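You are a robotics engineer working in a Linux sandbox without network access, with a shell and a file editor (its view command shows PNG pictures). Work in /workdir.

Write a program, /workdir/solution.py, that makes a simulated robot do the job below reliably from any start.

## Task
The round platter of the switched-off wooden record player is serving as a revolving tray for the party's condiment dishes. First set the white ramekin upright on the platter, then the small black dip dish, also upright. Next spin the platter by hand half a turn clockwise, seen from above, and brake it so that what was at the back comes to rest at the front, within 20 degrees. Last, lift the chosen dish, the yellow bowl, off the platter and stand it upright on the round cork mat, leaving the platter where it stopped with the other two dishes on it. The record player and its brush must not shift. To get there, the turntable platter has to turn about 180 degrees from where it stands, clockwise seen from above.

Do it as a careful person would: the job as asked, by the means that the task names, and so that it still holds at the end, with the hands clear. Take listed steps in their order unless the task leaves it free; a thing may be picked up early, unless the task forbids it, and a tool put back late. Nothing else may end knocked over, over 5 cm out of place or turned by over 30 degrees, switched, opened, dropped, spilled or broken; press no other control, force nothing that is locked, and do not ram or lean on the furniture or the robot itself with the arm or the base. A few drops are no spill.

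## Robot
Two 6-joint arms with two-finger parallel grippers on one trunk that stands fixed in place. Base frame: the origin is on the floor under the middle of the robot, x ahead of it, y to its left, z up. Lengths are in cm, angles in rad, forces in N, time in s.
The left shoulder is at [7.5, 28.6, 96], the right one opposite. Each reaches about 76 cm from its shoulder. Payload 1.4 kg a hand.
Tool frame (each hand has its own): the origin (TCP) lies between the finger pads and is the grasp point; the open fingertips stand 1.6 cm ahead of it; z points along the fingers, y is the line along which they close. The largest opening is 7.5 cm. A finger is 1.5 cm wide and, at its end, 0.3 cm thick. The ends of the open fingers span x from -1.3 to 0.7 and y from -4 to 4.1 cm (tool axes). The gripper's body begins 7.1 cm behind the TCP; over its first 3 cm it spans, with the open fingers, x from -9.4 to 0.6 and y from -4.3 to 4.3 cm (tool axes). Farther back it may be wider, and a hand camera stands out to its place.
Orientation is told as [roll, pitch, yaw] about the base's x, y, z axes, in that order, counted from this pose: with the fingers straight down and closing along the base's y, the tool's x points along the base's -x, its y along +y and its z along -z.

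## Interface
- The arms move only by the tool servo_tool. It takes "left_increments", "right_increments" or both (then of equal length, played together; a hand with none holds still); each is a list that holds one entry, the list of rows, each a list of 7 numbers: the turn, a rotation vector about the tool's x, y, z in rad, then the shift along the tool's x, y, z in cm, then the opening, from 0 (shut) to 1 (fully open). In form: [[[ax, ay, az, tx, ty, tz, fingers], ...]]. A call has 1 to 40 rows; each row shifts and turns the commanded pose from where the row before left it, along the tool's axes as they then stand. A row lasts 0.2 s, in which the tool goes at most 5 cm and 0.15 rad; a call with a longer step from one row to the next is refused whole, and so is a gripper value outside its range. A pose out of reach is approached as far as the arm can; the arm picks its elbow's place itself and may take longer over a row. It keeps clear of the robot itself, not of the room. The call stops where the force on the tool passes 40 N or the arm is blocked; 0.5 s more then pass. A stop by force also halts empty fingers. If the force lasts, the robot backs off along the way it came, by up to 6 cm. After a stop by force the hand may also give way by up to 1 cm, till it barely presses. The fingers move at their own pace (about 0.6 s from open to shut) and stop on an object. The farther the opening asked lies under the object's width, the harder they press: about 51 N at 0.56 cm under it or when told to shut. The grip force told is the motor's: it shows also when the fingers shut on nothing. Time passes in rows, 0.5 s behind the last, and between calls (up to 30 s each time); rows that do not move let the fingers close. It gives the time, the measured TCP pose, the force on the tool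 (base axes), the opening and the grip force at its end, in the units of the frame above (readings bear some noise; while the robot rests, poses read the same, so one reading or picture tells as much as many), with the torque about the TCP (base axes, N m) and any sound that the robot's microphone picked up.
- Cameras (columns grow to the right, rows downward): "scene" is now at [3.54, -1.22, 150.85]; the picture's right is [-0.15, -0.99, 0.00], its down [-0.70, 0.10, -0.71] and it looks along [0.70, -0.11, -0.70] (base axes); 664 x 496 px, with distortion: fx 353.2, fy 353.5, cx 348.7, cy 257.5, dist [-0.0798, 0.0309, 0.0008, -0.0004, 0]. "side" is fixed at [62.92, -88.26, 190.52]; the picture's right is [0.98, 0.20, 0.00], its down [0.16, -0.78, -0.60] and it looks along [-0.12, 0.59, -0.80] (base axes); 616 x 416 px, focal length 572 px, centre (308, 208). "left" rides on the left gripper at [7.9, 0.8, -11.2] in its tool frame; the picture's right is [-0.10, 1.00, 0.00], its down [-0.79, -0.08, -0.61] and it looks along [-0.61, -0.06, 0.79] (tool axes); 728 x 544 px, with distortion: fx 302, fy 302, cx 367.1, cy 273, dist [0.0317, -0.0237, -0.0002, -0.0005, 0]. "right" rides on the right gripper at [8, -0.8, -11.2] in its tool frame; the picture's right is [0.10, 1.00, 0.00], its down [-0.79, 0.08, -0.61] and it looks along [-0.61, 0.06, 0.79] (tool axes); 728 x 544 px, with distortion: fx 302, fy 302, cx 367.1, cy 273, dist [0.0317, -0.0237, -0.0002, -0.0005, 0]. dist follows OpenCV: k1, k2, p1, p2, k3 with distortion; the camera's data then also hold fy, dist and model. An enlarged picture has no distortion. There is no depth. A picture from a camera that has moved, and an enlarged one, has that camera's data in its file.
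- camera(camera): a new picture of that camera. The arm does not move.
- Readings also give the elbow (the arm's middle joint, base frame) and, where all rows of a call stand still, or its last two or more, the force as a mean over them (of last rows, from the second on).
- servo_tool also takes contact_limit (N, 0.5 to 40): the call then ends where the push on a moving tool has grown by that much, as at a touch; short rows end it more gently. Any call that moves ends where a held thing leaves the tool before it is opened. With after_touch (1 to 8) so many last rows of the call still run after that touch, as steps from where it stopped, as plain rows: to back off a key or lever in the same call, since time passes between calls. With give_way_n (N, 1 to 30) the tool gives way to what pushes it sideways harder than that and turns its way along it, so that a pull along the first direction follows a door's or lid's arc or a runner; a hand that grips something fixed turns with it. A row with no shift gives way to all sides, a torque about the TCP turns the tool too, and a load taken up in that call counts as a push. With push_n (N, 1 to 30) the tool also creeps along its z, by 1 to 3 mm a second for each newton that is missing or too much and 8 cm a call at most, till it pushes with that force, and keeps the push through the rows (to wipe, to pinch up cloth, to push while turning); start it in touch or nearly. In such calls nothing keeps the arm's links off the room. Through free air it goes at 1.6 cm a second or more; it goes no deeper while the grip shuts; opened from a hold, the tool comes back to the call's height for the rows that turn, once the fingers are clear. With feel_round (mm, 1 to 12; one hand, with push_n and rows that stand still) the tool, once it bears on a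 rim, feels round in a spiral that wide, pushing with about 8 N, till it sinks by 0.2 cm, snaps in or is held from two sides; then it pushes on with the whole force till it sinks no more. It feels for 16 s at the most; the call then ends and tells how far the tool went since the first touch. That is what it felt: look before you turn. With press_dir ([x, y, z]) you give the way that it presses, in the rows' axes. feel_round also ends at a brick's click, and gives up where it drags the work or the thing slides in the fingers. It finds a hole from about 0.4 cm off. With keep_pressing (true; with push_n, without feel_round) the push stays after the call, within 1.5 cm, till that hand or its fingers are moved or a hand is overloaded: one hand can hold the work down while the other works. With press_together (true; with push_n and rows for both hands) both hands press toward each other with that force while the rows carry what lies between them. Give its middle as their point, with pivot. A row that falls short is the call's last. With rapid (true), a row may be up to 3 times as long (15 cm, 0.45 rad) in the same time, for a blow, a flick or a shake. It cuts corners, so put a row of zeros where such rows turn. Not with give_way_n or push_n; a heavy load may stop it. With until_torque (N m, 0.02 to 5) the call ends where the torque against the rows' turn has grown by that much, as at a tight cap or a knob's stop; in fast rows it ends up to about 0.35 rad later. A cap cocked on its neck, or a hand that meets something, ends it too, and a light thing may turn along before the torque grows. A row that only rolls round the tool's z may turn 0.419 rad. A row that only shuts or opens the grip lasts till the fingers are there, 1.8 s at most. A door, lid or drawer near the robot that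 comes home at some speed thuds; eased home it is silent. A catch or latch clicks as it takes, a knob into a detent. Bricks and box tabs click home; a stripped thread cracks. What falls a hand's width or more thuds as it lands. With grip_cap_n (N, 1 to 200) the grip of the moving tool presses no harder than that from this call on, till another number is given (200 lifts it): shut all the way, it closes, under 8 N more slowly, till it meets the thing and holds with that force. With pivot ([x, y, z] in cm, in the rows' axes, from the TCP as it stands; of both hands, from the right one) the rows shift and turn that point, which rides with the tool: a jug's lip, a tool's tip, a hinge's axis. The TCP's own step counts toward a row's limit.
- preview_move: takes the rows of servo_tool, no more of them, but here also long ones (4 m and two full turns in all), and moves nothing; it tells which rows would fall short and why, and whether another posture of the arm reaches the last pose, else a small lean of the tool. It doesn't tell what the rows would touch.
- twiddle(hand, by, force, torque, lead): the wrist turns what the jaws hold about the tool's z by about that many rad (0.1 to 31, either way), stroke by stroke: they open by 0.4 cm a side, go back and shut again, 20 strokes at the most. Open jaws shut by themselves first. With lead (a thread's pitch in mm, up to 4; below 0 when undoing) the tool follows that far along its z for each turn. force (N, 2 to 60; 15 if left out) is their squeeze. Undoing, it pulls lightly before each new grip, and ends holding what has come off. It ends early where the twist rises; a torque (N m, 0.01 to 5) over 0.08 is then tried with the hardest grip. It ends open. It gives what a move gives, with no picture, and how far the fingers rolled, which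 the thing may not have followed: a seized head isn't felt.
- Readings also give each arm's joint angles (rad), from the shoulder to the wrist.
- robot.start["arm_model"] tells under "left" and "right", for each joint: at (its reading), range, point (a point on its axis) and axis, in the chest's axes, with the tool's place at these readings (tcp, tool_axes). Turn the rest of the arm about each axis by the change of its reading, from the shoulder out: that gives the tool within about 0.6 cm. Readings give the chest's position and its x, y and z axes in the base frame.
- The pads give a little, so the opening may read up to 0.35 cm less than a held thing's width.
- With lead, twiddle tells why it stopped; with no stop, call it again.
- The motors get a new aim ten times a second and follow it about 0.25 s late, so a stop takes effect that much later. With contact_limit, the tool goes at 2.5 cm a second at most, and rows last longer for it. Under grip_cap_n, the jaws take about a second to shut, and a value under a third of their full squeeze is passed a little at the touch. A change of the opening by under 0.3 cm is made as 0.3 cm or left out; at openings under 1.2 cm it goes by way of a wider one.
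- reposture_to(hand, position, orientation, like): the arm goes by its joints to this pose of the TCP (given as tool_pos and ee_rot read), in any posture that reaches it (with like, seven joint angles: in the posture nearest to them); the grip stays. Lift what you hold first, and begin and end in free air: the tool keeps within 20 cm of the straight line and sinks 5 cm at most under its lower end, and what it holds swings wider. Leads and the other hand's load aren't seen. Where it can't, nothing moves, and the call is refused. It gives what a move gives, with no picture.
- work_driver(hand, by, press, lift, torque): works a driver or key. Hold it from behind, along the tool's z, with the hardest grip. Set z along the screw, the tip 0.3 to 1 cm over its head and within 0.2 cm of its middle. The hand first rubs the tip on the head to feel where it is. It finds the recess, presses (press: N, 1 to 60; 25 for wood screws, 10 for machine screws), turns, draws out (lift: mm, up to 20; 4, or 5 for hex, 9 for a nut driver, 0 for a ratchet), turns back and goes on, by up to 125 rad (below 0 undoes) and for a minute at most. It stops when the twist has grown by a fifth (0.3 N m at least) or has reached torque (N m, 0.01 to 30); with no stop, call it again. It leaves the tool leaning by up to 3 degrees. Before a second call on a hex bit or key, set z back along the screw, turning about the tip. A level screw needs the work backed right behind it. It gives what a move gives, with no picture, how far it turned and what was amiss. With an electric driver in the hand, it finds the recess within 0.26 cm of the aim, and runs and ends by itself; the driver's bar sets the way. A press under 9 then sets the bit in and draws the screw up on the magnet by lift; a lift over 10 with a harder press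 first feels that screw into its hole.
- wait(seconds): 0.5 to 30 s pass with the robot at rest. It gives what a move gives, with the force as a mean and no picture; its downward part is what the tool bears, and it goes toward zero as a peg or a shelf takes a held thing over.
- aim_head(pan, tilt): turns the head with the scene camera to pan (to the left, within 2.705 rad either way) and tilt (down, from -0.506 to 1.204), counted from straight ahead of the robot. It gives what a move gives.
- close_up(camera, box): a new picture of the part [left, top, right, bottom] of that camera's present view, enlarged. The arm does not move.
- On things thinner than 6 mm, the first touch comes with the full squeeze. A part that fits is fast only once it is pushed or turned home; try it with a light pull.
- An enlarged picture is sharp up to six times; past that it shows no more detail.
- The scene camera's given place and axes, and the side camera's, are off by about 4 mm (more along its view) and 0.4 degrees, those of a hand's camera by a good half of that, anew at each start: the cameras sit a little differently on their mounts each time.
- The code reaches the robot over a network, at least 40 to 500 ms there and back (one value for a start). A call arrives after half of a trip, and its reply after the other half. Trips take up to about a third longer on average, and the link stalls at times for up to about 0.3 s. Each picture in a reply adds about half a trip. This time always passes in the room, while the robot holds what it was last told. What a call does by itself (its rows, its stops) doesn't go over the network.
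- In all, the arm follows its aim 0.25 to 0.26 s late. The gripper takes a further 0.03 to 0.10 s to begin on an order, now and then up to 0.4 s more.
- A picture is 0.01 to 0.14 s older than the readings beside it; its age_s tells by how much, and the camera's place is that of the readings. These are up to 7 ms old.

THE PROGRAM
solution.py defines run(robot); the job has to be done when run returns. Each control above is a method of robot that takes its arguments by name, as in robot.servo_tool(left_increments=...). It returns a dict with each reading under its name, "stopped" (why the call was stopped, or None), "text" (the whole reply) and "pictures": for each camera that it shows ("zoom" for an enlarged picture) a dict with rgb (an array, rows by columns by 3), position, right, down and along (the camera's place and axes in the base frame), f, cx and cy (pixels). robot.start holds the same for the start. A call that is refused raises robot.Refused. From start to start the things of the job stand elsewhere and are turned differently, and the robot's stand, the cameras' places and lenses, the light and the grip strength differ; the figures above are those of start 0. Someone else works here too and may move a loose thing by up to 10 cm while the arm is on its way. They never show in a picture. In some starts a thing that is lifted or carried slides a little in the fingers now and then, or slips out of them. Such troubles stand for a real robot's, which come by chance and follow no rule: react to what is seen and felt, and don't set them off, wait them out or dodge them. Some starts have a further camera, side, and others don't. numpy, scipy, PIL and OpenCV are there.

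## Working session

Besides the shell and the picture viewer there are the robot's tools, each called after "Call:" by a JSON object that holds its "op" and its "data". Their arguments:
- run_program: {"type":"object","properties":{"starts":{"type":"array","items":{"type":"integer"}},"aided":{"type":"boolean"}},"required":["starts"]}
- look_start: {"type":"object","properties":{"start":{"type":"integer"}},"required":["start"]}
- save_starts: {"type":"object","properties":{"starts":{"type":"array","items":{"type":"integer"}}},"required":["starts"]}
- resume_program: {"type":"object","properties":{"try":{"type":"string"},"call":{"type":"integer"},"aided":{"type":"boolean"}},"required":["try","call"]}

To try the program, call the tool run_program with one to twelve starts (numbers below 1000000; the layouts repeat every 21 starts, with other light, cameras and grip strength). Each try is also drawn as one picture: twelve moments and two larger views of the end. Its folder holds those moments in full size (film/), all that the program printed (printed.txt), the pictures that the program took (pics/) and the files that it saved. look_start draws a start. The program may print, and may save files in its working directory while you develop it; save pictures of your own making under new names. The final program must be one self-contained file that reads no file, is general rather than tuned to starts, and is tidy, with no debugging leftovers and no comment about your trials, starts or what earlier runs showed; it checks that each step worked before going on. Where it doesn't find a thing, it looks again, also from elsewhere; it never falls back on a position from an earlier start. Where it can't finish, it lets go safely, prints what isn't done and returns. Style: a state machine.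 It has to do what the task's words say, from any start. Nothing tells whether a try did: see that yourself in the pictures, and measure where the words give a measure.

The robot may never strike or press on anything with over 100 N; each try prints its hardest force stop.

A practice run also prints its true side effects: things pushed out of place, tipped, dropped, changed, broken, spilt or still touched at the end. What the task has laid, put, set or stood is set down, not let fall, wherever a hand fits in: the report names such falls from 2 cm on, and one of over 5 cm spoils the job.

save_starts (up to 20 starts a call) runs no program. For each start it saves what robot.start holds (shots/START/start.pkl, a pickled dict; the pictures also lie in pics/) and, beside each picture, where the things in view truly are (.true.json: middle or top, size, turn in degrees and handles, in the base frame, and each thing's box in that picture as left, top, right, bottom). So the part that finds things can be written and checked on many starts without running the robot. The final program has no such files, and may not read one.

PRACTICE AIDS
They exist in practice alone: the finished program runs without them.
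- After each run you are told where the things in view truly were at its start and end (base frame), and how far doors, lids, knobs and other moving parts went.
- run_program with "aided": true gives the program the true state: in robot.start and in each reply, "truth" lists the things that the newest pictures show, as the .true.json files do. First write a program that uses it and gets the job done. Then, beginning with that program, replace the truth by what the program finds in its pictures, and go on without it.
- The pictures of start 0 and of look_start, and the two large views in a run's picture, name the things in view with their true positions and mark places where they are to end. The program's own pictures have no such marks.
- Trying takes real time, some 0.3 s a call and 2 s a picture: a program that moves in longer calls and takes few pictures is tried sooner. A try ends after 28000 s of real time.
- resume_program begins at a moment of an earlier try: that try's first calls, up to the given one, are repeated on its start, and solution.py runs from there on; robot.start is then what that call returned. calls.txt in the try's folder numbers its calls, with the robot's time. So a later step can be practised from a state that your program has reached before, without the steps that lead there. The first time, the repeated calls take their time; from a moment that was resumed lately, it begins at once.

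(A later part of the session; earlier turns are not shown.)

View /tmp/scene.png

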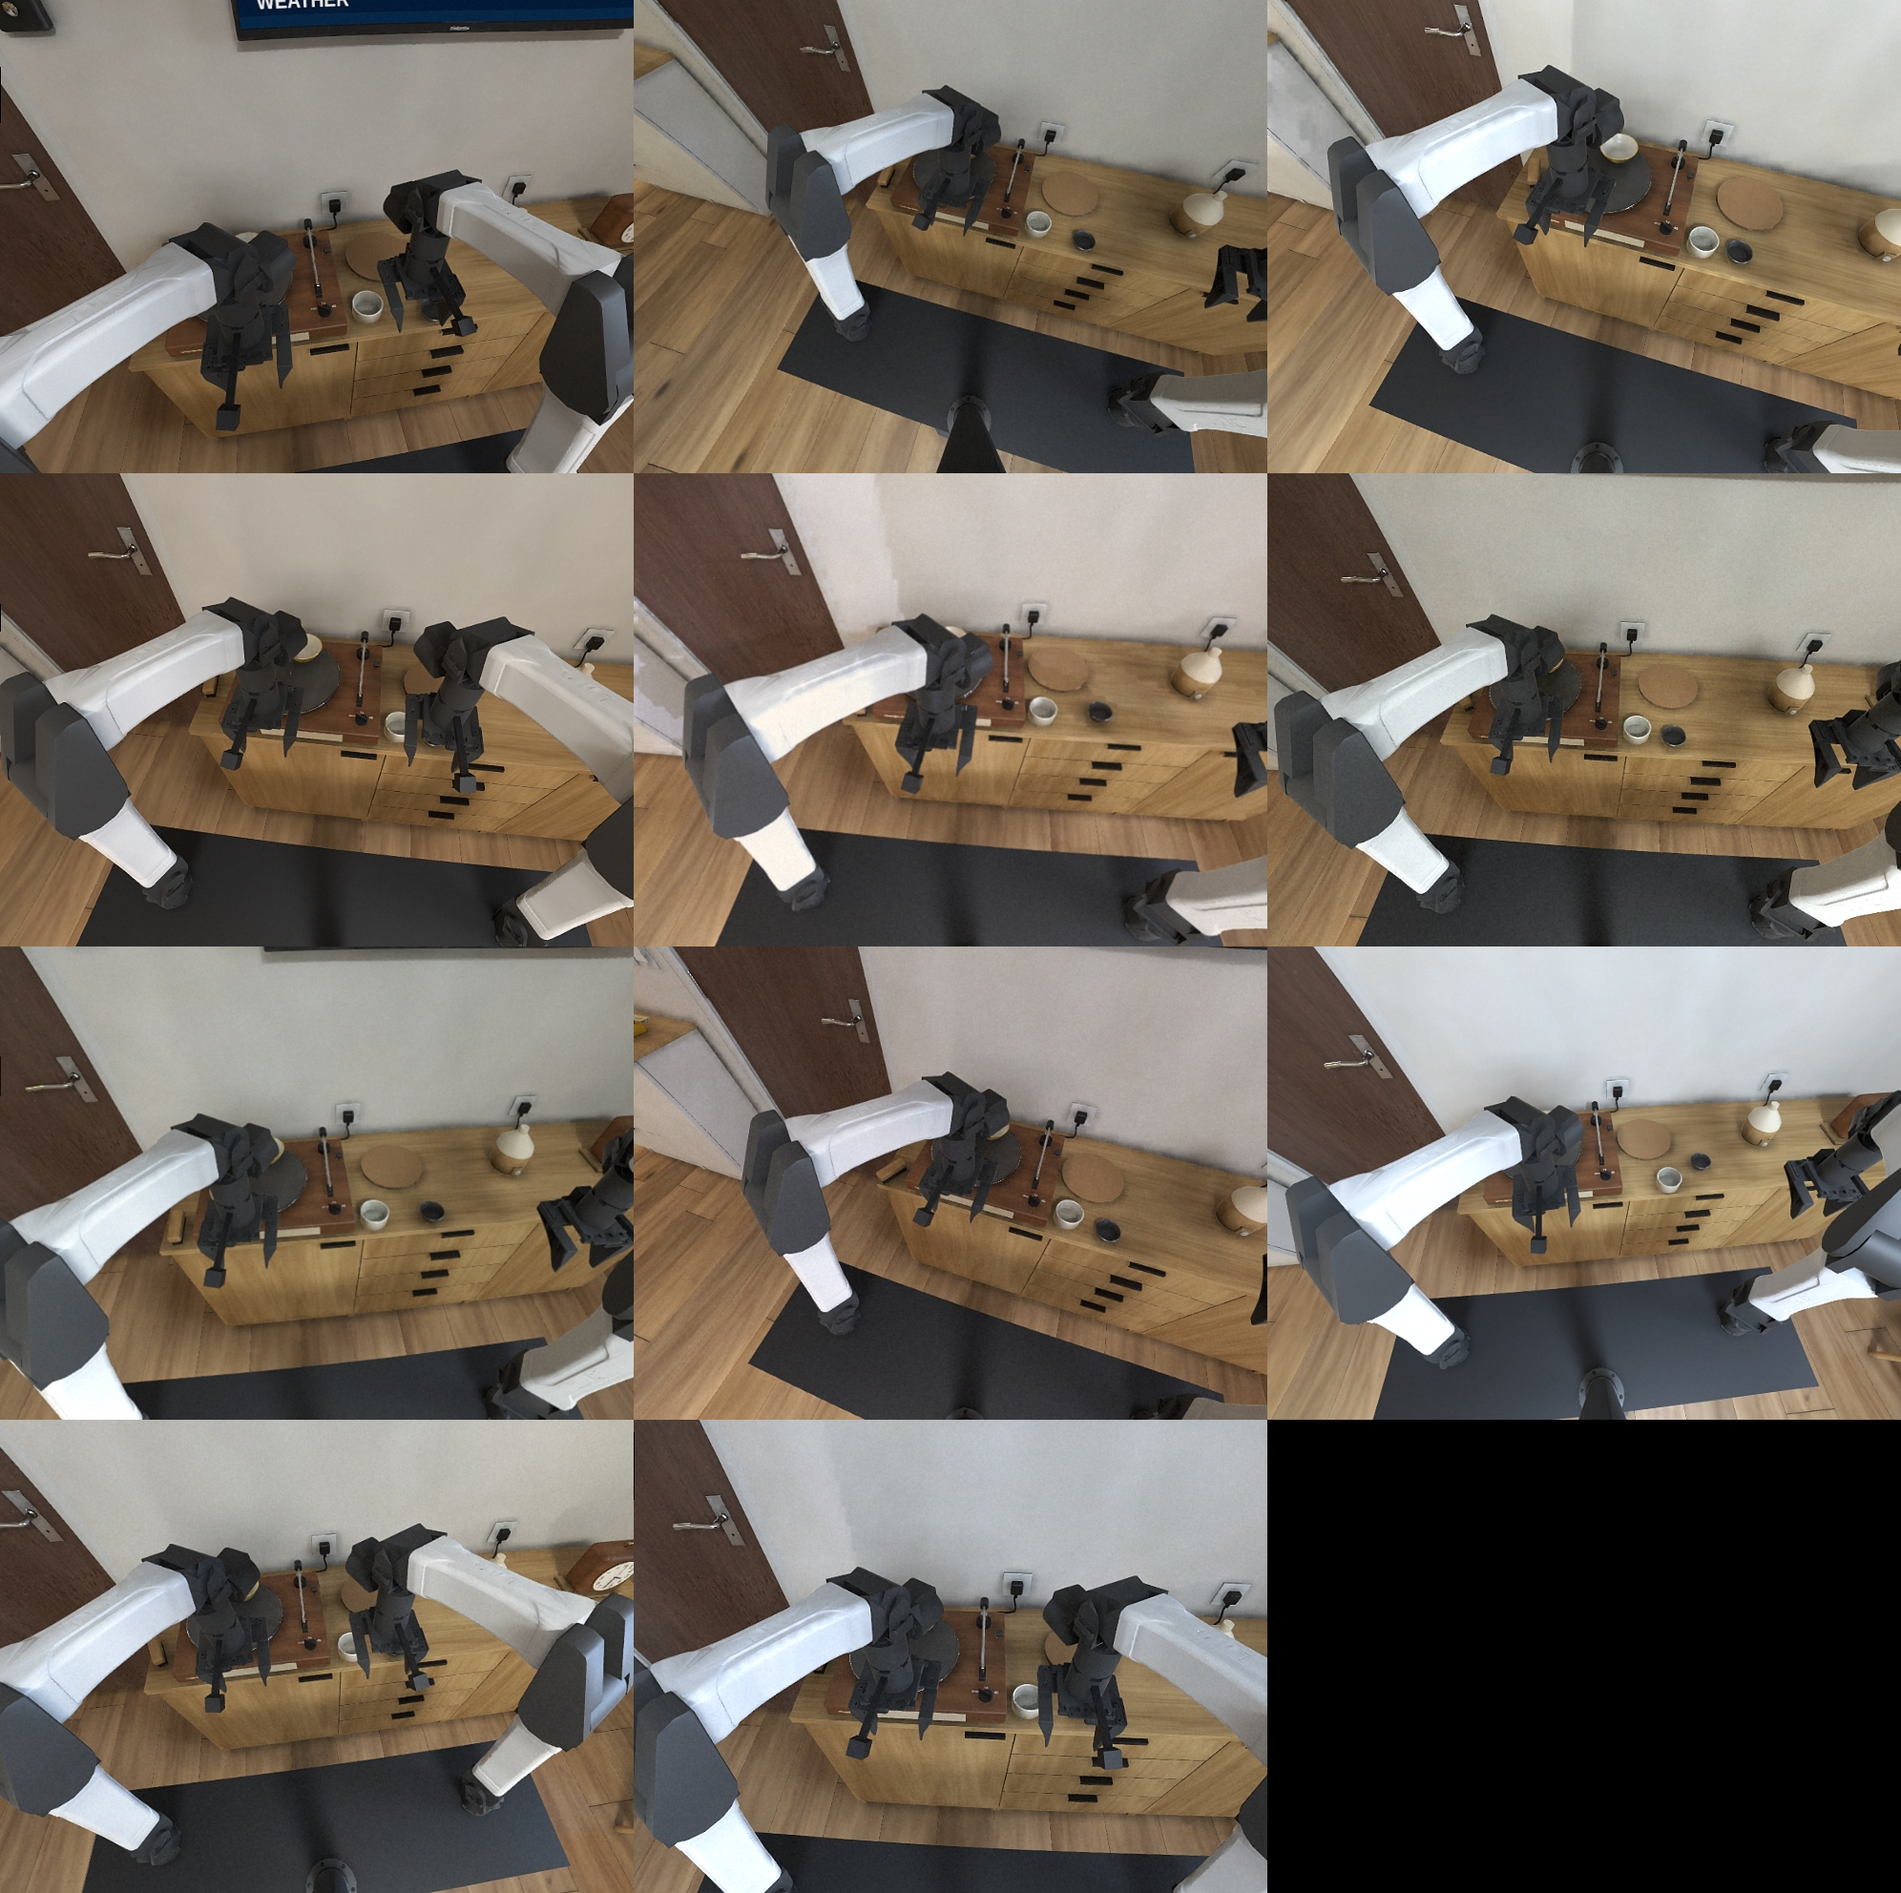

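View /tmp/side.png

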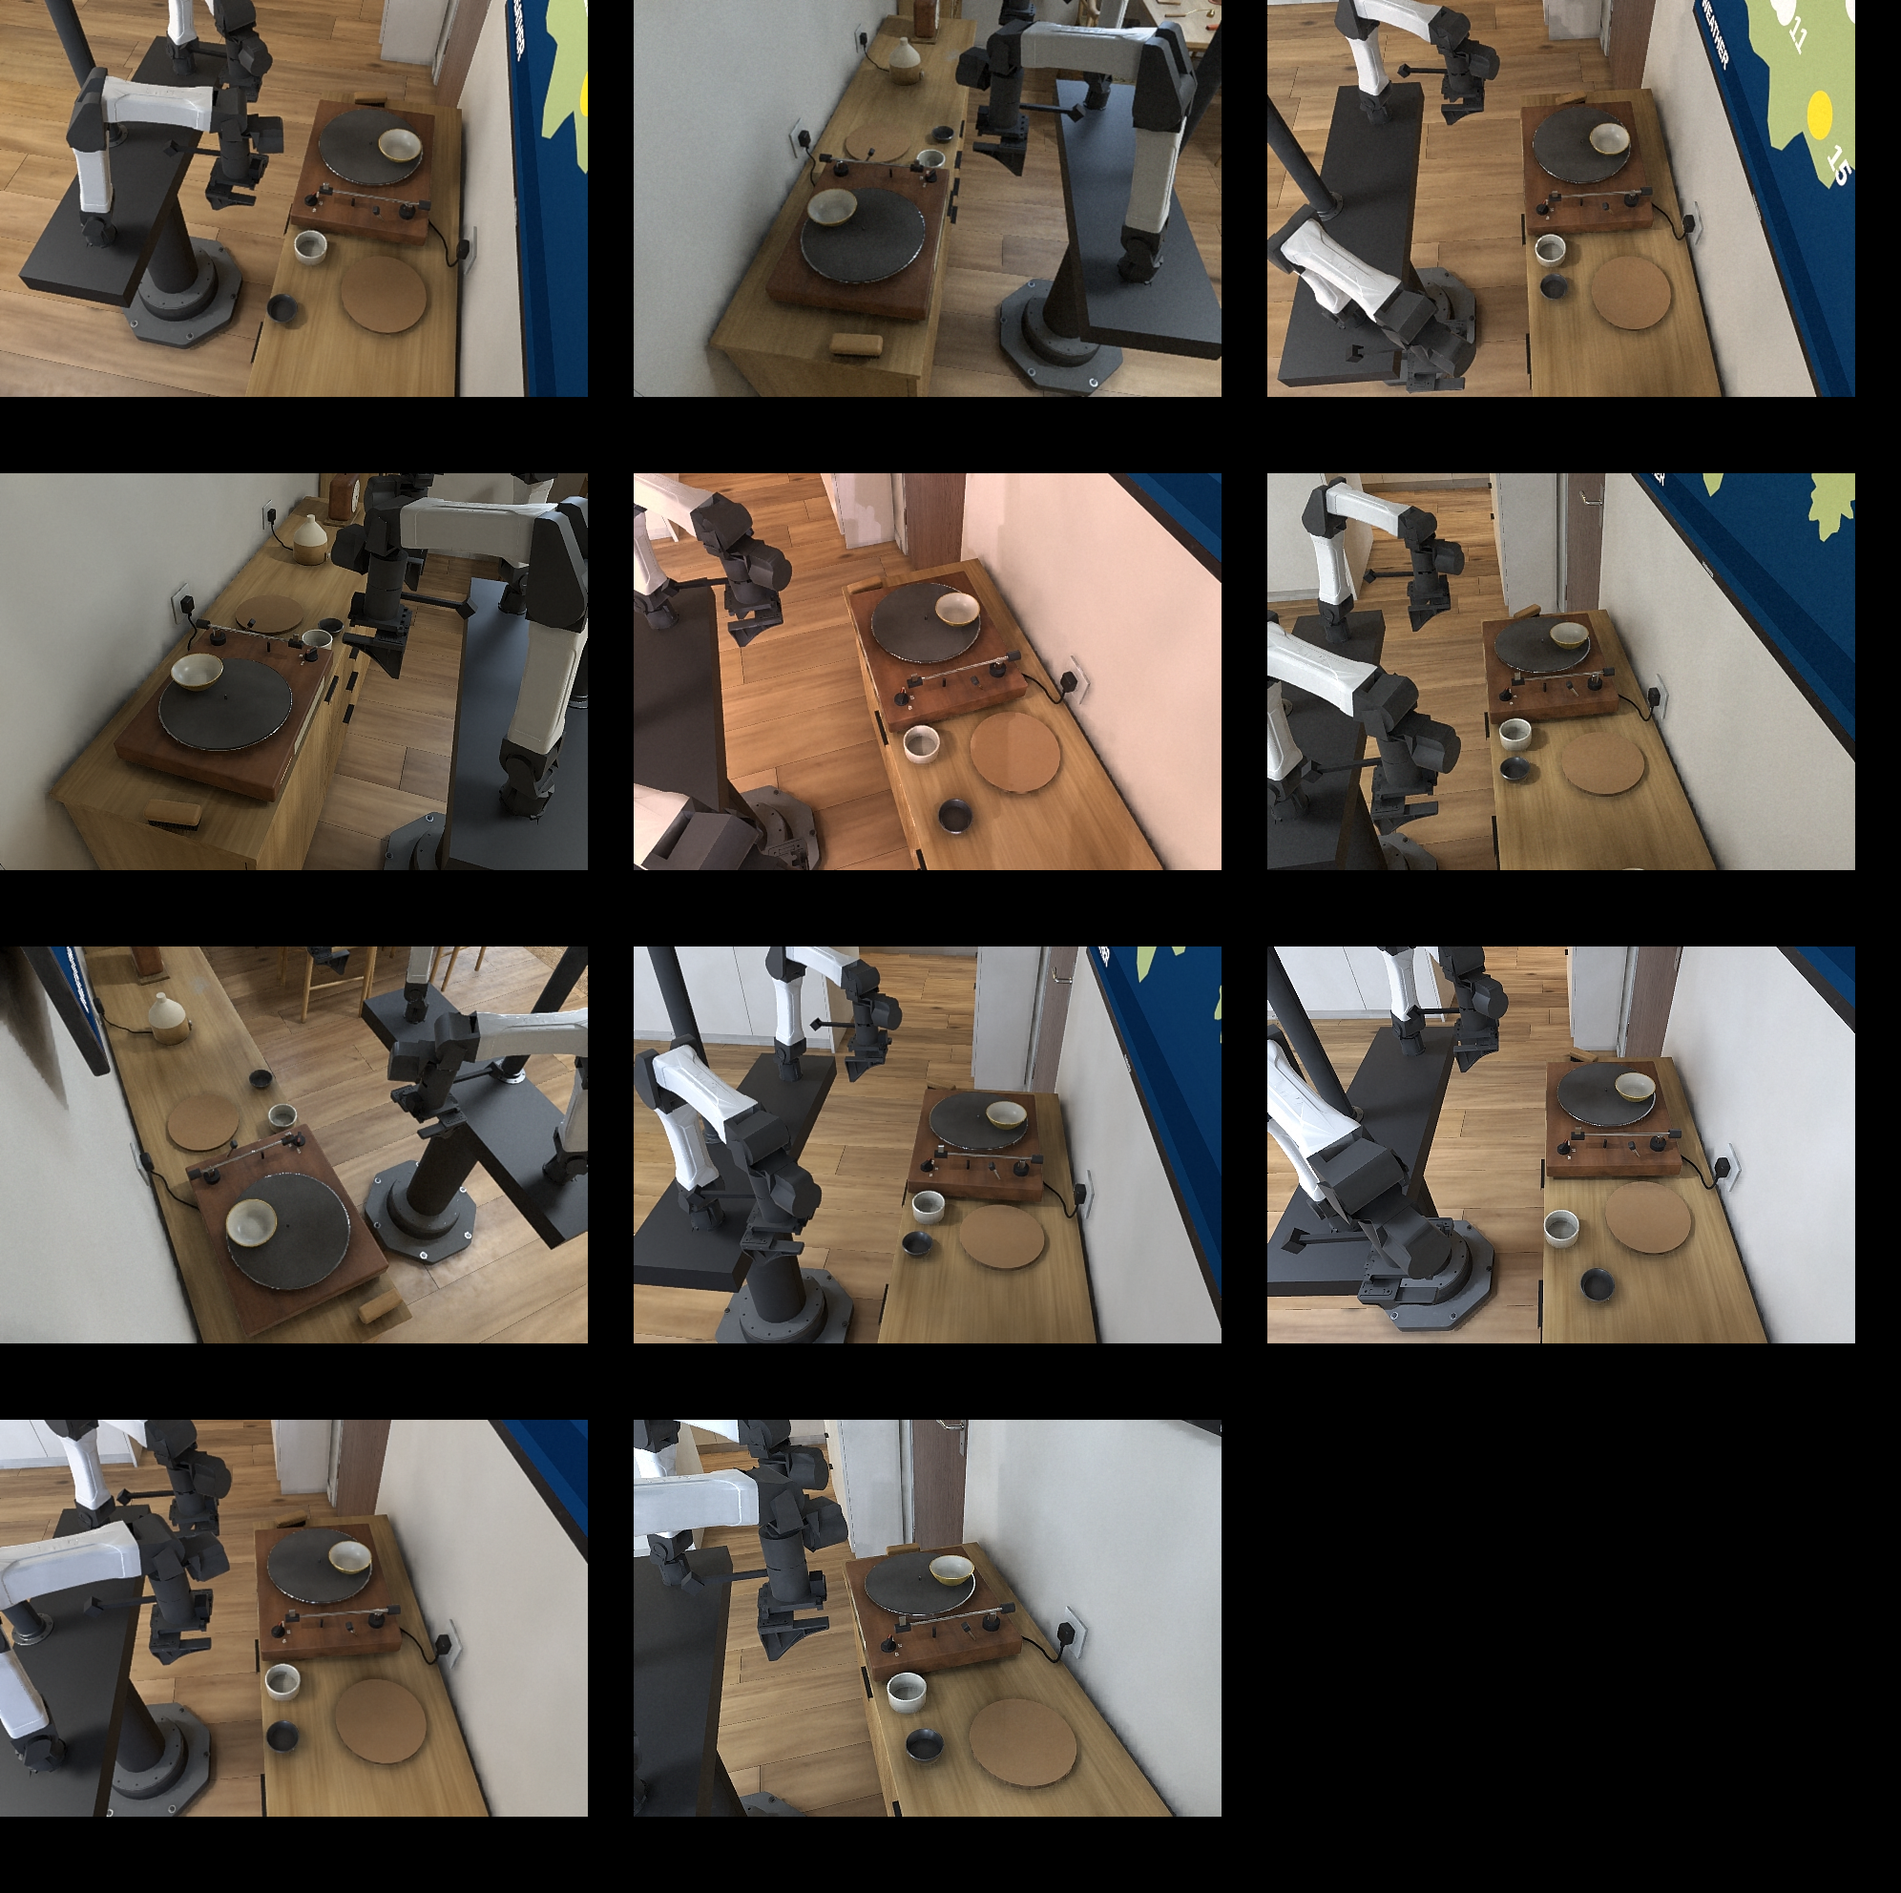

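```bash
cd /workdir; cat > kin0.py <<'E'
import pickle,numpy as np
from scipy.spatial.transform import Rotation as Rot
np.set_printoptions(precision=3,suppress=True)
def fk(m,q):
    P=np.array(m['point']);A=np.array(m['axis']);R=np.eye(3);t=np.zeros(3);pts=[];ax=[]
    for i in range(7):
        pts.append(R@P[i]+t);ax.append(R@A[i])
        Ri=Rot.from_rotvec(A[i]*(q[i]-m['at'][i])).as_matrix()
        t=R@(P[i]-Ri@P[i])+t;R=R@Ri
    return R@np.array(m['tcp'])+t,R@np.array(m['tool_axes']).T,np.array(pts),np.array(ax)
if __name__=='__main__':
  for s in [0,4]:
    d=pickle.load(open(f'shots/{s}/start.pkl','rb'))
    for h in ['left','right']:
        m=d['arm_model'][h]
        print(h,d[h+'_ee_rot'],m['at'])
        p,R,pts,ax=fk(m,[0,0,0,0,0,np.pi/2,0])
        print(p);print(R);print(np.c_[pts,ax])
E
python3 kin0.py
```

```text
left [0.002, -0.009, -0.003] [0.74875, 0.25203, 0.0, 1.50273, 1.3823, 1.5776, 0.7456]
[ 6.412 30.002 74.937]
[[ 1. -0.  0.]
 [ 0.  1.  0.]
 [-0. -0.  1.]]
[[ 6.    30.    -4.09   0.     0.    -1.   ]
 [ 7.995 29.998  0.    -0.     1.     0.   ]
 [ 7.995 29.998  0.     0.     0.     0.   ]
 [ 7.998 30.003 26.405 -0.     1.     0.   ]
 [ 2.003 29.998 50.912 -0.     1.     0.   ]
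 [-1.941 29.993 58.309 -1.    -0.     0.   ]
 [ 2.008 30.    61.842 -0.    -0.    -1.   ]]
right [0.007, -0.002, 0.0] [0.26267, 0.20438, 0.0, 1.56259, 1.37061, 1.56364, 0.26302]
[  6.407 -30.007  74.929]
[[ 1. -0. -0.]
 [ 0.  1. -0.]
 [ 0.  0.  1.]]
[[  6.    -30.     -4.09    0.      0.      1.   ]
 [  7.999 -29.999  -0.     -0.      1.      0.   ]
 [  7.999 -29.999  -0.      0.      0.      0.   ]
 [  8.004 -30.002  26.401  -0.      1.      0.   ]
 [  2.004 -29.995  50.897  -0.      1.      0.   ]
 [ -1.952 -30.001  58.303   1.      0.     -0.   ]
 [  2.001 -30.002  61.827  -0.     -0.      1.   ]]
left [-0.01, 0.002, -0.002] [0.73723, 0.22672, 0.0, 1.53362, 1.37602, 1.56224, 0.73583]
[ 6.402 30.003 74.928]
[[ 1. -0. -0.]
 [ 0.  1. -0.]
 [ 0.  0.  1.]]
[[ 6.    30.    -4.09   0.     0.    -1.   ]
 [ 8.003 29.995 -0.    -0.     1.     0.   ]
 [ 8.003 29.995 -0.     0.     0.     0.   ]
 [ 8.002 29.992 26.395 -0.     1.     0.   ]
 [ 1.997 30.    50.898 -0.     1.     0.   ]
 [-1.95  29.998 58.299 -1.    -0.    -0.   ]
 [ 1.998 29.999 61.829  0.     0.    -1.   ]]
right [-0.012, 0.003, -0.007] [-0.64106, 0.07191, 0.0, 1.62298, 1.44129, 1.58301, -0.63443]
[  6.409 -29.994  74.921]
[[ 1.  0.  0.]
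 [ 0.  1. -0.]
 [-0. -0.  1.]]
[[  6.    -30.     -4.09    0.      0.      1.   ]
 [  7.994 -29.997   0.     -0.      1.      0.   ]
 [  7.994 -29.997   0.      0.      0.      0.   ]
 [  8.005 -29.996  26.399  -0.      1.     -0.   ]
 [  2.007 -29.995  50.897  -0.      1.      0.   ]
 [ -1.939 -30.003  58.298   1.      0.     -0.   ]
 [  2.008 -29.996  61.827   0.     -0.      1.   ]]
```

```bash
mkdir -p /workdir/dev; cd /workdir; cat > dev/base.py <<'E'
import numpy as np, cv2, pickle
from scipy.spatial.transform import Rotation as Rot
np.set_printoptions(precision=2,suppress=True,linewidth=200)
DOWN=np.diag([-1.,1.,-1.])
def rpy(r): return Rot.from_euler('xyz',r).as_matrix()@DOWN
def to_rpy(R): return Rot.from_matrix(R@DOWN).as_euler('xyz')
def project(pic,P):
    P=np.asarray(P,float)-pic['position']
    z=P@pic['along'];x=P@pic['right']/z;y=P@pic['down']/z
    d=pic.get('dist')
    if d is not None:
        r2=x*x+y*y;k=1+d[0]*r2+d[1]*r2**2+d[4]*r2**3
        x,y=x*k+2*d[2]*x*y+d[3]*(r2+2*x*x),y*k+d[2]*(r2+2*y*y)+2*d[3]*x*y
    return np.stack([pic['f']*x+pic['cx'],pic.get('fy',pic['f'])*y+pic['cy']],-1)
def rows_to(p0,R0,p1,R1,g,step=3.,turn=.12):
    rv=Rot.from_matrix(R0.T@R1).as_rotvec()
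    n=int(max(1,np.ceil(np.linalg.norm(p1-p0)/step),np.ceil(np.linalg.norm(rv)/turn)))
    rows=[];R=R0
    for i in range(n):
        rows.append([*map(float,rv/n),*map(float,R.T@(p1-p0)/n),float(g)])
        R=R@Rot.from_rotvec(rv/n).as_matrix()
    return rows
def pose(r,h): return np.array(r[h+'_tool_pos']),rpy(r[h+'_ee_rot'])
E
cat dev/base.py > solution.py; cat >> solution.py <<'E'
def run(robot):
    r=robot.start
    T={t['name']:t for t in r['truth']} if isinstance(r['truth'],list) else r['truth']
    print(type(r['truth']),list(T))
    for h,y in(('left',48),('right',-48)):
        p,R=pose(r,h)
        r=robot.servo_tool(**{h+'_increments':[rows_to(p,R,np.array([22,y,100.]),rpy([0,0,np.sign(y)*.6]),1)]})
        print(r['text'],list(r['pictures']))
    for k in range(3):
        r=robot.servo_tool(left_increments=[[[0,0,0,0,0,0,1]]]);print(r['time_s'],r['left_tool_pos'],r['left_ee_rot'])
    for k in range(6):
        r=robot.servo_tool(left_increments=[[[0,0,0,0,0,-.3,1]]]);print(r['time_s'],r['left_tool_pos'],r['left_ee_rot'],r['left_wrist_force'])
    r=robot.aim_head(pan=0,tilt=.88);print(r['text'],list(r['pictures']))
    r=robot.camera(camera='scene');pic=r['pictures']['scene'];print(r['text'],list(r))
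    for n,hw in(('ramekin',7),('dip dish',7),('olive bowl',8),('turntable platter',25),('cork record rest',14)):
        c=np.array(T[n]['centre']);u=project(pic,c);s=hw*pic['f']/np.linalg.norm(c-pic['position'])
        r=robot.close_up(camera='scene',box=[int(u[0]-s),int(u[1]-s),int(u[0]+s),int(u[1]+s)])
        z=r['pictures']['zoom'];print(r.get('time_s'),{k:(v if k!='rgb' else v.shape) for k,v in z.items()})
    pic=robot.camera(camera='side')['pictures']['side']
    for n,hw in(('ramekin',7),('dip dish',7),('olive bowl',8),('turntable platter',25)):
        c=np.array(T[n]['centre']);u=project(pic,c);s=hw*pic['f']/np.linalg.norm(c-pic['position'])
        r=robot.close_up(camera='side',box=[int(u[0]-s),int(u[1]-s),int(u[0]+s),int(u[1]+s)])
E
```

```text
(no output)
```

Call:
{"op": "run_program", "data": {"starts": [10], "aided": true}}

```text
start 10: the program ran to its end; ended at 19 s after 23 calls; force stops 0; side effects: none; picture: runs/002_start10/film.png
truly, at the start (base frame, cm): ramekin middle [52.0, -12.0, 76.1], turned 90.0 degrees; turntable mat top [63.0, 19.5, 81.8], turned 90.0 degrees; dip dish middle [52.2, -25.2, 75.2], turned -46.0 degrees; turntable platter middle [63.0, 19.5, 81.0], turned to -0.0 degrees (shut 0.0, open 360.0); olive bowl middle [70.5, 17.0, 84.0], turned 90.0 degrees; cork record rest middle [70.6, -28.0, 74.6], turned 100.0 degrees; record brush middle [63.9, 43.3, 76.1], turned 179.0 degrees; record player middle [63.0, 15.0, 78.4], turned -90.0 degrees; record speed dial middle [50.5, -1.5, 80.9], turned to 0.0 degrees (shut 0.0, open 120.0); cue lever middle [67.3, -4.5, 83.9], turned to 59.9 degrees (shut 0.0, open 60.0); tone arm middle [69.3, -0.5, 84.5], turned to 0.0 degrees (shut 0.0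, open 28.0)
truly, at the end (base frame, cm): ramekin middle [52.0, -12.0, 76.1], turned 90.0 degrees; turntable mat top [63.0, 19.5, 81.8], turned 90.0 degrees; dip dish middle [52.2, -25.2, 75.2], turned -46.0 degrees; turntable platter middle [63.0, 19.5, 81.0], turned to -0.0 degrees (shut 0.0, open 360.0); olive bowl middle [70.5, 17.0, 84.0], turned 90.0 degrees; cork record rest middle [70.6, -28.0, 74.6], turned 100.0 degrees; record brush middle [63.9, 43.3, 76.1], turned 179.0 degrees; record player middle [63.0, 15.0, 78.4], turned -90.0 degrees
truly, parts that move: turntable platter turns from 0 (shut) to 360 (open) degrees: -0 at the start, -0 to -0 on the way, -0 at the end; record speed dial turns from 0 (shut) to 120 (open) degrees: 0 at the start, 0 to 0 on the way, 0 at the end; cue lever turns from 0 (shut) to 60 (open) degrees: 59.9 at the start, 59.9 to 59.9 on the way, 59.9 at the end; tone arm turns from 0 (shut) to 28 (open) degrees: 0 at the start, 0 to 0 on the way, 0 at the end
[21.94, 47.88, 99.96] [0.003, -0.004, 0.604]
9.0 [21.94, 47.88, 99.96] [0.003, -0.004, 0.604]
10.0 [21.91, 47.84, 100.19] [0.004, 0.0, 0.604] [-1.1, -2.7, -2.2]
10.9 [21.97, 47.88, 100.48] [0.004, -0.002, 0.604] [-2.8, -4.3, -4.4]
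11.8 [21.94, 47.86, 100.75] [0.004, -0.002, 0.604] [-1.3, -2.4, -2.6]
12.7 [22.01, 47.93, 101.17] [0.004, -0.003, 0.604] [-1.9, -3.4, -3.3]
13.6 [21.97, 47.91, 101.47] [0.004, -0.002, 0.604] [-1.6, -3.4, -3.6]
14.6 [21.97, 47.87, 101.7] [0.004, -0.002, 0.604] [-2.3, -3.5, -1.9]
time_s: 15.8
left_tool_pos: [21.97, 47.87, 101.7]
left_ee_rot: [0.004, -0.002, 0.604]
left_wrist_force: [-0.9, -2.9, -3.1]
left_ft_torque: [0.04, -0.04, -0.01]
left_opening: 7.49
left_finger_force: 0.0
left_joint angles: [-0.803, 0.045, 0.0, 1.632, 1.461, 1.574, -0.199]
left_elbow: [8.19, 32.29, 122.39]
right_tool_pos: [21.91, -47.84, 100.08]
right_ee_rot: [-0.003, -0.001, -0.605]
right_wrist_force: [-1.8, 3.6, -1.7]
right_ft_torque: [-0.06, 0.0, -0.06]
right_opening: 7.49
right_finger_force: 0.0
right_joint angles: [-0.805, 0.037, 0.0, 1.705, 1.396, 1.573, -0.199]
right_elbow: [8.09, -32.08, 122.42]
chest position: [0.01, -0.01, 96.0]
chest axes: [[1.0, 0.0, 0.0], [0.0, 1.0, 0.0], [0.0, 0.0, 1.0]]
head pan, tilt: [0.002, 0.878] []
taken ['stopped', 'text', 'taken', 'truth', 'pictures']
None {'position': array([  3.14,   0.01, 150.07]), 'right': array([ 0., -1.,  0.]), 'down': array([-0.77, -0.  , -0.64]), 'along': array([ 0.64,  0.  , -0.77]), 'f': 3213.5, 'cx': -103.5, 'cy': -98.0, 'age_s': 0.03, 'rgb': (498, 664, 3)}
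None {'position': array([  3.14,   0.01, 150.07]), 'right': array([ 0., -1.,  0.]), 'down': array([-0.77, -0.  , -0.64]), 'along': array([ 0.64,  0.  , -0.77]), 'f': 3247.9, 'cx': -589.1, 'cy': -116.6, 'age_s': 0.049, 'rgb': (498, 664, 3)}
None {'position': array([  3.14,   0.01, 150.07]), 'right': array([ 0., -1.,  0.]), 'down': array([-0.77, -0.  , -0.64]), 'along': array([ 0.64,  0.  , -0.77]), 'f': 2950.1, 'cx': 869.3, 'cy': 556.7, 'age_s': 0.044, 'rgb': (498, 664, 3)}
None {'position': array([  3.14,   0.01, 150.07]), 'right': array([ 0., -1.,  0.]), 'down': array([-0.77, -0.  , -0.64]), 'along': array([ 0.64,  0.  , -0.77]), 'f': 913.6, 'cx': 531.3, 'cy': 271.7, 'age_s': 0.053, 'rgb': (498, 664, 3)}
None {'position': array([  3.14,   0.01, 150.07]), 'right': array([ 0., -1.,  0.]), 'down': array([-0.77, -0.  , -0.64]), 'along': array([ 0.64,  0.  , -0.77]), 'f': 1848.7, 'cx': -181.5, 'cy': 321.5, 'age_s': 0.048, 'rgb': (498, 664, 3)}
```

```bash
cd /workdir/runs/002_start10; ls . pics film; head -30 printed.txt; cat calls.txt | cut -c1-200; cat > /workdir/dev/sheet.py <<'E'
import sys
from PIL import Image, ImageDraw
def sheet(files,out,cols=3,w=600):
    ims=[Image.open(f).convert('RGB') for f in files]
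    h=max(int(i.height*w/i.width) for i in ims)
    W=Image.new('RGB',(w*cols,h*((len(ims)+cols-1)//cols)))
    for k,(i,f) in enumerate(zip(ims,files)):
        i=i.resize((w,int(i.height*w/i.width)),Image.LANCZOS);ImageDraw.Draw(i).text((3,3),f[-40:],fill=(255,255,0))
        W.paste(i,(w*(k%cols),h*(k//cols)))
    W.save(out)
if __name__=='__main__': sheet(sys.argv[3:],'/tmp/s.png',int(sys.argv[1]),int(sys.argv[2]))
E
python3 /workdir/dev/sheet.py 3 560 pics/*zoom*.png
```

```text
.:
calls.txt
film
film.png
pics
printed.txt
solution.py

film:
00_0s.png
01_0s.png
02_6s.png
03_6s.png
04_6s.png
05_12s.png
06_12s.png
07_16s.png
08_16s.png
09_16s.png
10_19s.png
11_19s.png

pics:
000_left.json
000_left.png
000_right.json
000_right.png
000_scene.json
000_scene.png
000_side.json
000_side.png
015_scene.json
015_scene.png
016_zoom.json
016_zoom.png
017_zoom.json
017_zoom.png
018_zoom.json
018_zoom.png
019_zoom.json
019_zoom.png
020_zoom.json
020_zoom.png
021_side.json
021_side.png
022_zoom.json
022_zoom.png
023_zoom.json
023_zoom.png
024_zoom.json
024_zoom.png
025_zoom.json
025_zoom.png
<class 'list'> ['ramekin', 'turntable mat', 'dip dish', 'turntable platter', 'olive bowl', 'cork record rest', 'record brush', 'record player', 'record speed dial', 'cue lever', 'tone arm']
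time_s: 3.2
left_tool_pos: [21.94, 47.87, 99.96]
left_ee_rot: [0.004, -0.004, 0.606]
left_wrist_force: [1.5, -1.9, -0.9]
left_ft_torque: [0.05, 0.02, 0.07]
left_opening: 7.49
left_finger_force: 0.1
left_joint angles: [-0.805, 0.038, 0.0, 1.709, 1.391, 1.574, -0.199]
left_elbow: [8.11, 32.19, 122.39]
right_tool_pos: [29.86, -14.66, 98.88]
right_ee_rot: [0.007, 0.002, 0.005]
right_wrist_force: [-0.3, 0.1, 0.3]
right_ft_torque: [0.05, 0.0, 0.0]
right_opening: 7.49
right_finger_force: 0.2
right_joint angles: [0.494, 0.187, 0.0, 1.585, 1.368, 1.564, 0.49]
right_elbow: [12.1, -26.7, 121.9]
left joints allow a turn about the tool's z of: [1.92, -2.443]
chest position: [0.01, -0.01, 96.0]
chest axes: [[1.0, 0.0, 0.0], [0.0, 1.0, 0.0], [0.0, 0.0, 1.0]]
head pan, tilt: [0.045, 0.885] []
time_s: 6.3
left_tool_pos: [21.94, 47.88, 99.96]
left_ee_rot: [0.003, -0.004, 0.604]
left_wrist_force: [-0.3, -2.7, -1.2]
left_ft_torque: [0.02, 0.0, 0.07]
left_opening: 7.49
left_finger_force: 0.0
left_joint angles: [-0.805, 0.038, 0.0, 1.709, 1.391, 1.574, -0.199]
1 3.2 s servo_tool
2 6.3 s servo_tool
3 7.2 s servo_tool
4 8.1 s servo_tool
5 9.0 s servo_tool
6 10.0 s servo_tool
7 10.9 s servo_tool
8 11.8 s servo_tool
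9 12.7 s servo_tool
10 13.6 s servo_tool
11 14.6 s servo_tool
12 15.8 s aim_head
13 16.0 s camera
14 16.4 s close_up
15 16.7 s close_up
16 17.0 s close_up
17 17.3 s close_up
18 17.6 s close_up
19 18.0 s camera
20 18.3 s close_up
21 18.6 s close_up
22 18.9 s close_up
23 19.2 s close_up
```

View /tmp/s.png

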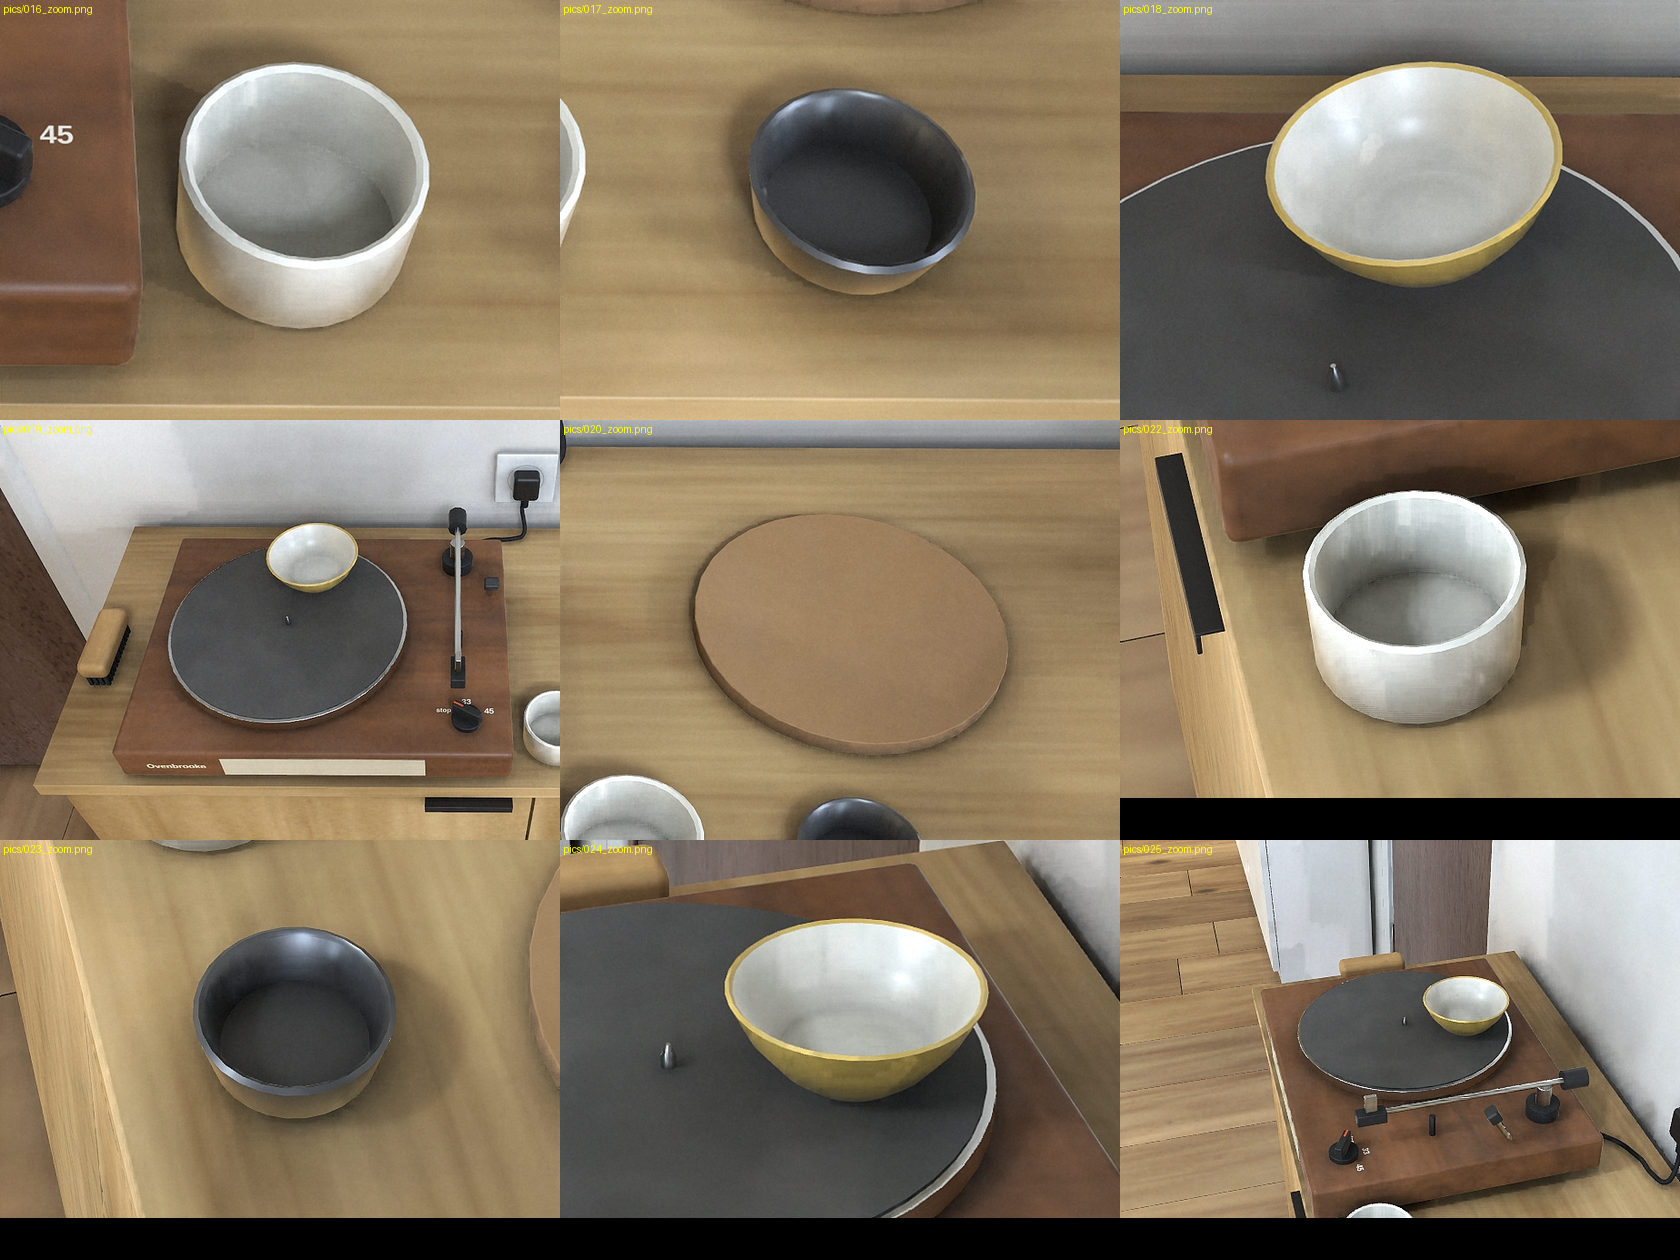

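```bash
cd /workdir; cat >> dev/base.py <<'E'
class Arm:
    def __init__(s,robot,h):
        s.robot=robot;s.h=h;s.r=robot.start;s.p,s.R=pose(s.r,h);s.g=1
    def go(s,p=None,R=None,g=None,step=3.,turn=.12,hold=0,**kw):
        p=s.p if p is None else np.array(p,float);R=s.R if R is None else R;g=s.g if g is None else g
        rows=rows_to(s.p,s.R,p,R,g,step,turn)+[[0,0,0,0,0,0,g]]*hold
        for i in range(0,len(rows),40):
            s.r=s.robot.servo_tool(**{s.h+'_increments':[rows[i:i+40]]},**kw)
            if s.r['stopped']: print('STOP',s.r['stopped']);break
        s.p,s.R=pose(s.r,s.h);s.g=g
        print(s.h,s.r['time_s'],'aim',p,'err',s.p-p,np.degrees(Rot.from_matrix(s.R@R.T).as_rotvec()),'F',s.r[s.h+'_wrist_force'],'open',s.r[s.h+'_opening'],s.r[s.h+'_finger_force'])
        return s.r
E
cat dev/base.py > solution.py; cat >> solution.py <<'E'
def run(robot):
    L=Arm(robot,'left');Rr=Arm(robot,'right');out=[]
    Rr.go([22,-48,100],rpy([0,0,-.6]))
    robot.aim_head(pan=0.1,tilt=.95)
    def shot():
        for cam in('scene','side'):
            pic=robot.camera(camera=cam)['pictures'][cam]
            c=L.p+L.R@[-2,0,-12];u=project(pic,c);s=18*pic['f']/np.linalg.norm(c-pic['position'])
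            try: z=robot.close_up(camera=cam,box=[int(u[0]-s),int(u[1]-s),int(u[0]+s),int(u[1]+s)])['pictures']['zoom']
            except robot.Refused as e: print(e);z=pic
            out.append((z,L.p,L.R))
    L.go([45,10,105],rpy([0,-1.2,-.5]));shot()
    L.go([45,10,105],rpy([0,-1.2,-.5])@Rot.from_rotvec([0,0,1.57]).as_matrix());shot()
    L.go([45,10,105],rpy([0,-1.8,-.5]));
    for g in(1,.6,.3,0):
        L.go(g=g,hold=2);robot.camera(camera='left')
    shot()
    pickle.dump(out,open('out.pkl','wb'))
E
```

```text
(no output)
```

Call:
{"op": "run_program", "data": {"starts": [10], "aided": true}}

```text
start 10: the program ran to its end; ended at 25 s after 25 calls; force stops 0; side effects: none; picture: runs/003_start10/film.png
truly, at the start (base frame, cm): ramekin middle [52.0, -12.0, 76.1], turned 90.0 degrees; turntable mat top [63.0, 19.5, 81.8], turned 90.0 degrees; dip dish middle [52.2, -25.2, 75.2], turned -46.0 degrees; turntable platter middle [63.0, 19.5, 81.0], turned to -0.0 degrees (shut 0.0, open 360.0); olive bowl middle [70.5, 17.0, 84.0], turned 90.0 degrees; cork record rest middle [70.6, -28.0, 74.6], turned 100.0 degrees; record brush middle [63.9, 43.3, 76.1], turned 179.0 degrees; record player middle [63.0, 15.0, 78.4], turned -90.0 degrees; record speed dial middle [50.5, -1.5, 80.9], turned to 0.0 degrees (shut 0.0, open 120.0); cue lever middle [67.3, -4.5, 83.9], turned to 59.9 degrees (shut 0.0, open 60.0); tone arm middle [69.3, -0.5, 84.5], turned to 0.0 degrees (shut 0.0, open 28.0)
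truly, at the end (base frame, cm): ramekin middle [52.0, -12.0, 76.1], turned 90.0 degrees; turntable mat top [63.0, 19.5, 81.8], turned 90.0 degrees; dip dish middle [52.2, -25.2, 75.2], turned -46.0 degrees; turntable platter middle [63.0, 19.5, 81.0], turned to -0.0 degrees (shut 0.0, open 360.0); olive bowl middle [70.5, 17.0, 84.0], turned 90.0 degrees; cork record rest middle [70.6, -28.0, 74.6], turned 100.0 degrees; record brush middle [63.9, 43.3, 76.1], turned 179.0 degrees; record player middle [63.0, 15.0, 78.4], turned -90.0 degrees; record speed dial middle [50.5, -1.5, 80.9], turned to 0.0 degrees (shut 0.0, open 120.0); tone arm middle [69.3, -0.5, 84.5], turned to 0.0 degrees (shut 0.0, open 28.0); cue lever middle [67.3, -4.5, 83.9], turned to 59.9 degrees (shut 0.0, open 60.0); arm lift middle [74.5, -0.5, 83.0], slid to 0.8 (shut 0.0, open 0.8)
truly, parts that move: turntable platter turns from 0 (shut) to 360 (open) degrees: -0 at the start, -0 to -0 on the way, -0 at the end; record speed dial turns from 0 (shut) to 120 (open) degrees: 0 at the start, 0 to 0 on the way, 0 at the end; cue lever turns from 0 (shut) to 60 (open) degrees: 59.9 at the start, 59.9 to 59.9 on the way, 59.9 at the end; tone arm turns from 0 (shut) to 28 (open) degrees: 0 at the start, 0 to 0 on the way, 0 at the end; arm lift slides from 0 (shut) to 8 (open) mm: 8 at the start, 8 to 8 on the way, 8 at the end
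right 3.1 aim [ 22. -48. 100.] err [-0.15  0.22 -0.04] [-0.19  0.13 -0.11] F [-1.8, 3.2, -3.9] open 7.49 0.2
left 7.3 aim [ 45.  10. 105.] err [ 0.09 -0.1  -0.1 ] [-0.01  0.52  0.39] F [0.9, -1.1, 3.6] open 7.49 0.0
-16 is not a number from 0 to 416
left 12.0 aim [ 45.  10. 105.] err [ 0.04  0.06 -0.18] [ 0.26  0.38 -0.2 ] F [4.5, -2.1, 1.6] open 7.49 0.0
-3 is not a number from 0 to 416
left 16.7 aim [ 45.  10. 105.] err [-0.1  -0.17  0.53] [-0.06 -1.3  -0.4 ] F [-0.1, -0.4, 3.6] open 7.49 0.1
left 18.1 aim [ 44.9    9.83 105.53] err [0.   0.01 0.  ] [ 0.04 -0.02 -0.05] F [0.8, 0.0, 2.2] open 7.49 0.1
left 19.9 aim [ 44.9    9.84 105.53] err [0.01 0.01 0.  ] [-0.06  0.03  0.28] F [0.2, 0.2, 0.4] open 4.49 0.0
left 21.7 aim [ 44.91   9.85 105.53] err [0.01 0.04 0.03] [ 0.    0.   -0.11] F [0.3, -1.1, 0.8] open 2.31 0.0
left 23.6 aim [ 44.92   9.89 105.56] err [0.01 0.02 0.  ] [-0.   -0.    0.11] F [0.8, -0.3, 1.4] open 0.0 40.9
```

```bash
cd /workdir; cat > dev/v1.py <<'E'
from base import *
import glob
from sheet import sheet
out=pickle.load(open('runs/003_start10/out.pkl','rb'));fs=[]
for k,(z,p,R) in enumerate(out):
    if k%2: continue
    im=cv2.resize(z['rgb'][...,::-1].copy(),None,fx=1.5,fy=1.5);im=(255*(im/255.)**.6).astype(np.uint8)
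    v=R.T@(z['position']-p);print(k,v/np.linalg.norm(v))
    a=0 if abs(v[1])>abs(v[0]) else 1
    for i in range(-12,13,2):
        for j in range(-26,4,2):
            q=np.zeros(3);q[a]=i;q[2]=j
            u=project(z,p+R@q)*1.5;cv2.circle(im,tuple(map(int,u)),3 if i%10==0 and j%10==0 else 1,(0,0,255) if i==0 or j==0 else (0,255,0),-1)
    cv2.imwrite(f'/tmp/g{k}.png',im);fs.append(f'/tmp/g{k}.png')
l=sorted(glob.glob('runs/003_start10/pics/*left.png'))
sheet(l[1:],'/tmp/h.png',2,450)
sheet(fs+['/tmp/h.png'],'/tmp/s.png',2,900)
E
python3 dev/v1.py
```

```text
0 [-0.47 -0.46 -0.76]
2 [-0.46  0.47 -0.75]
4 [-0.83 -0.45 -0.33]
```

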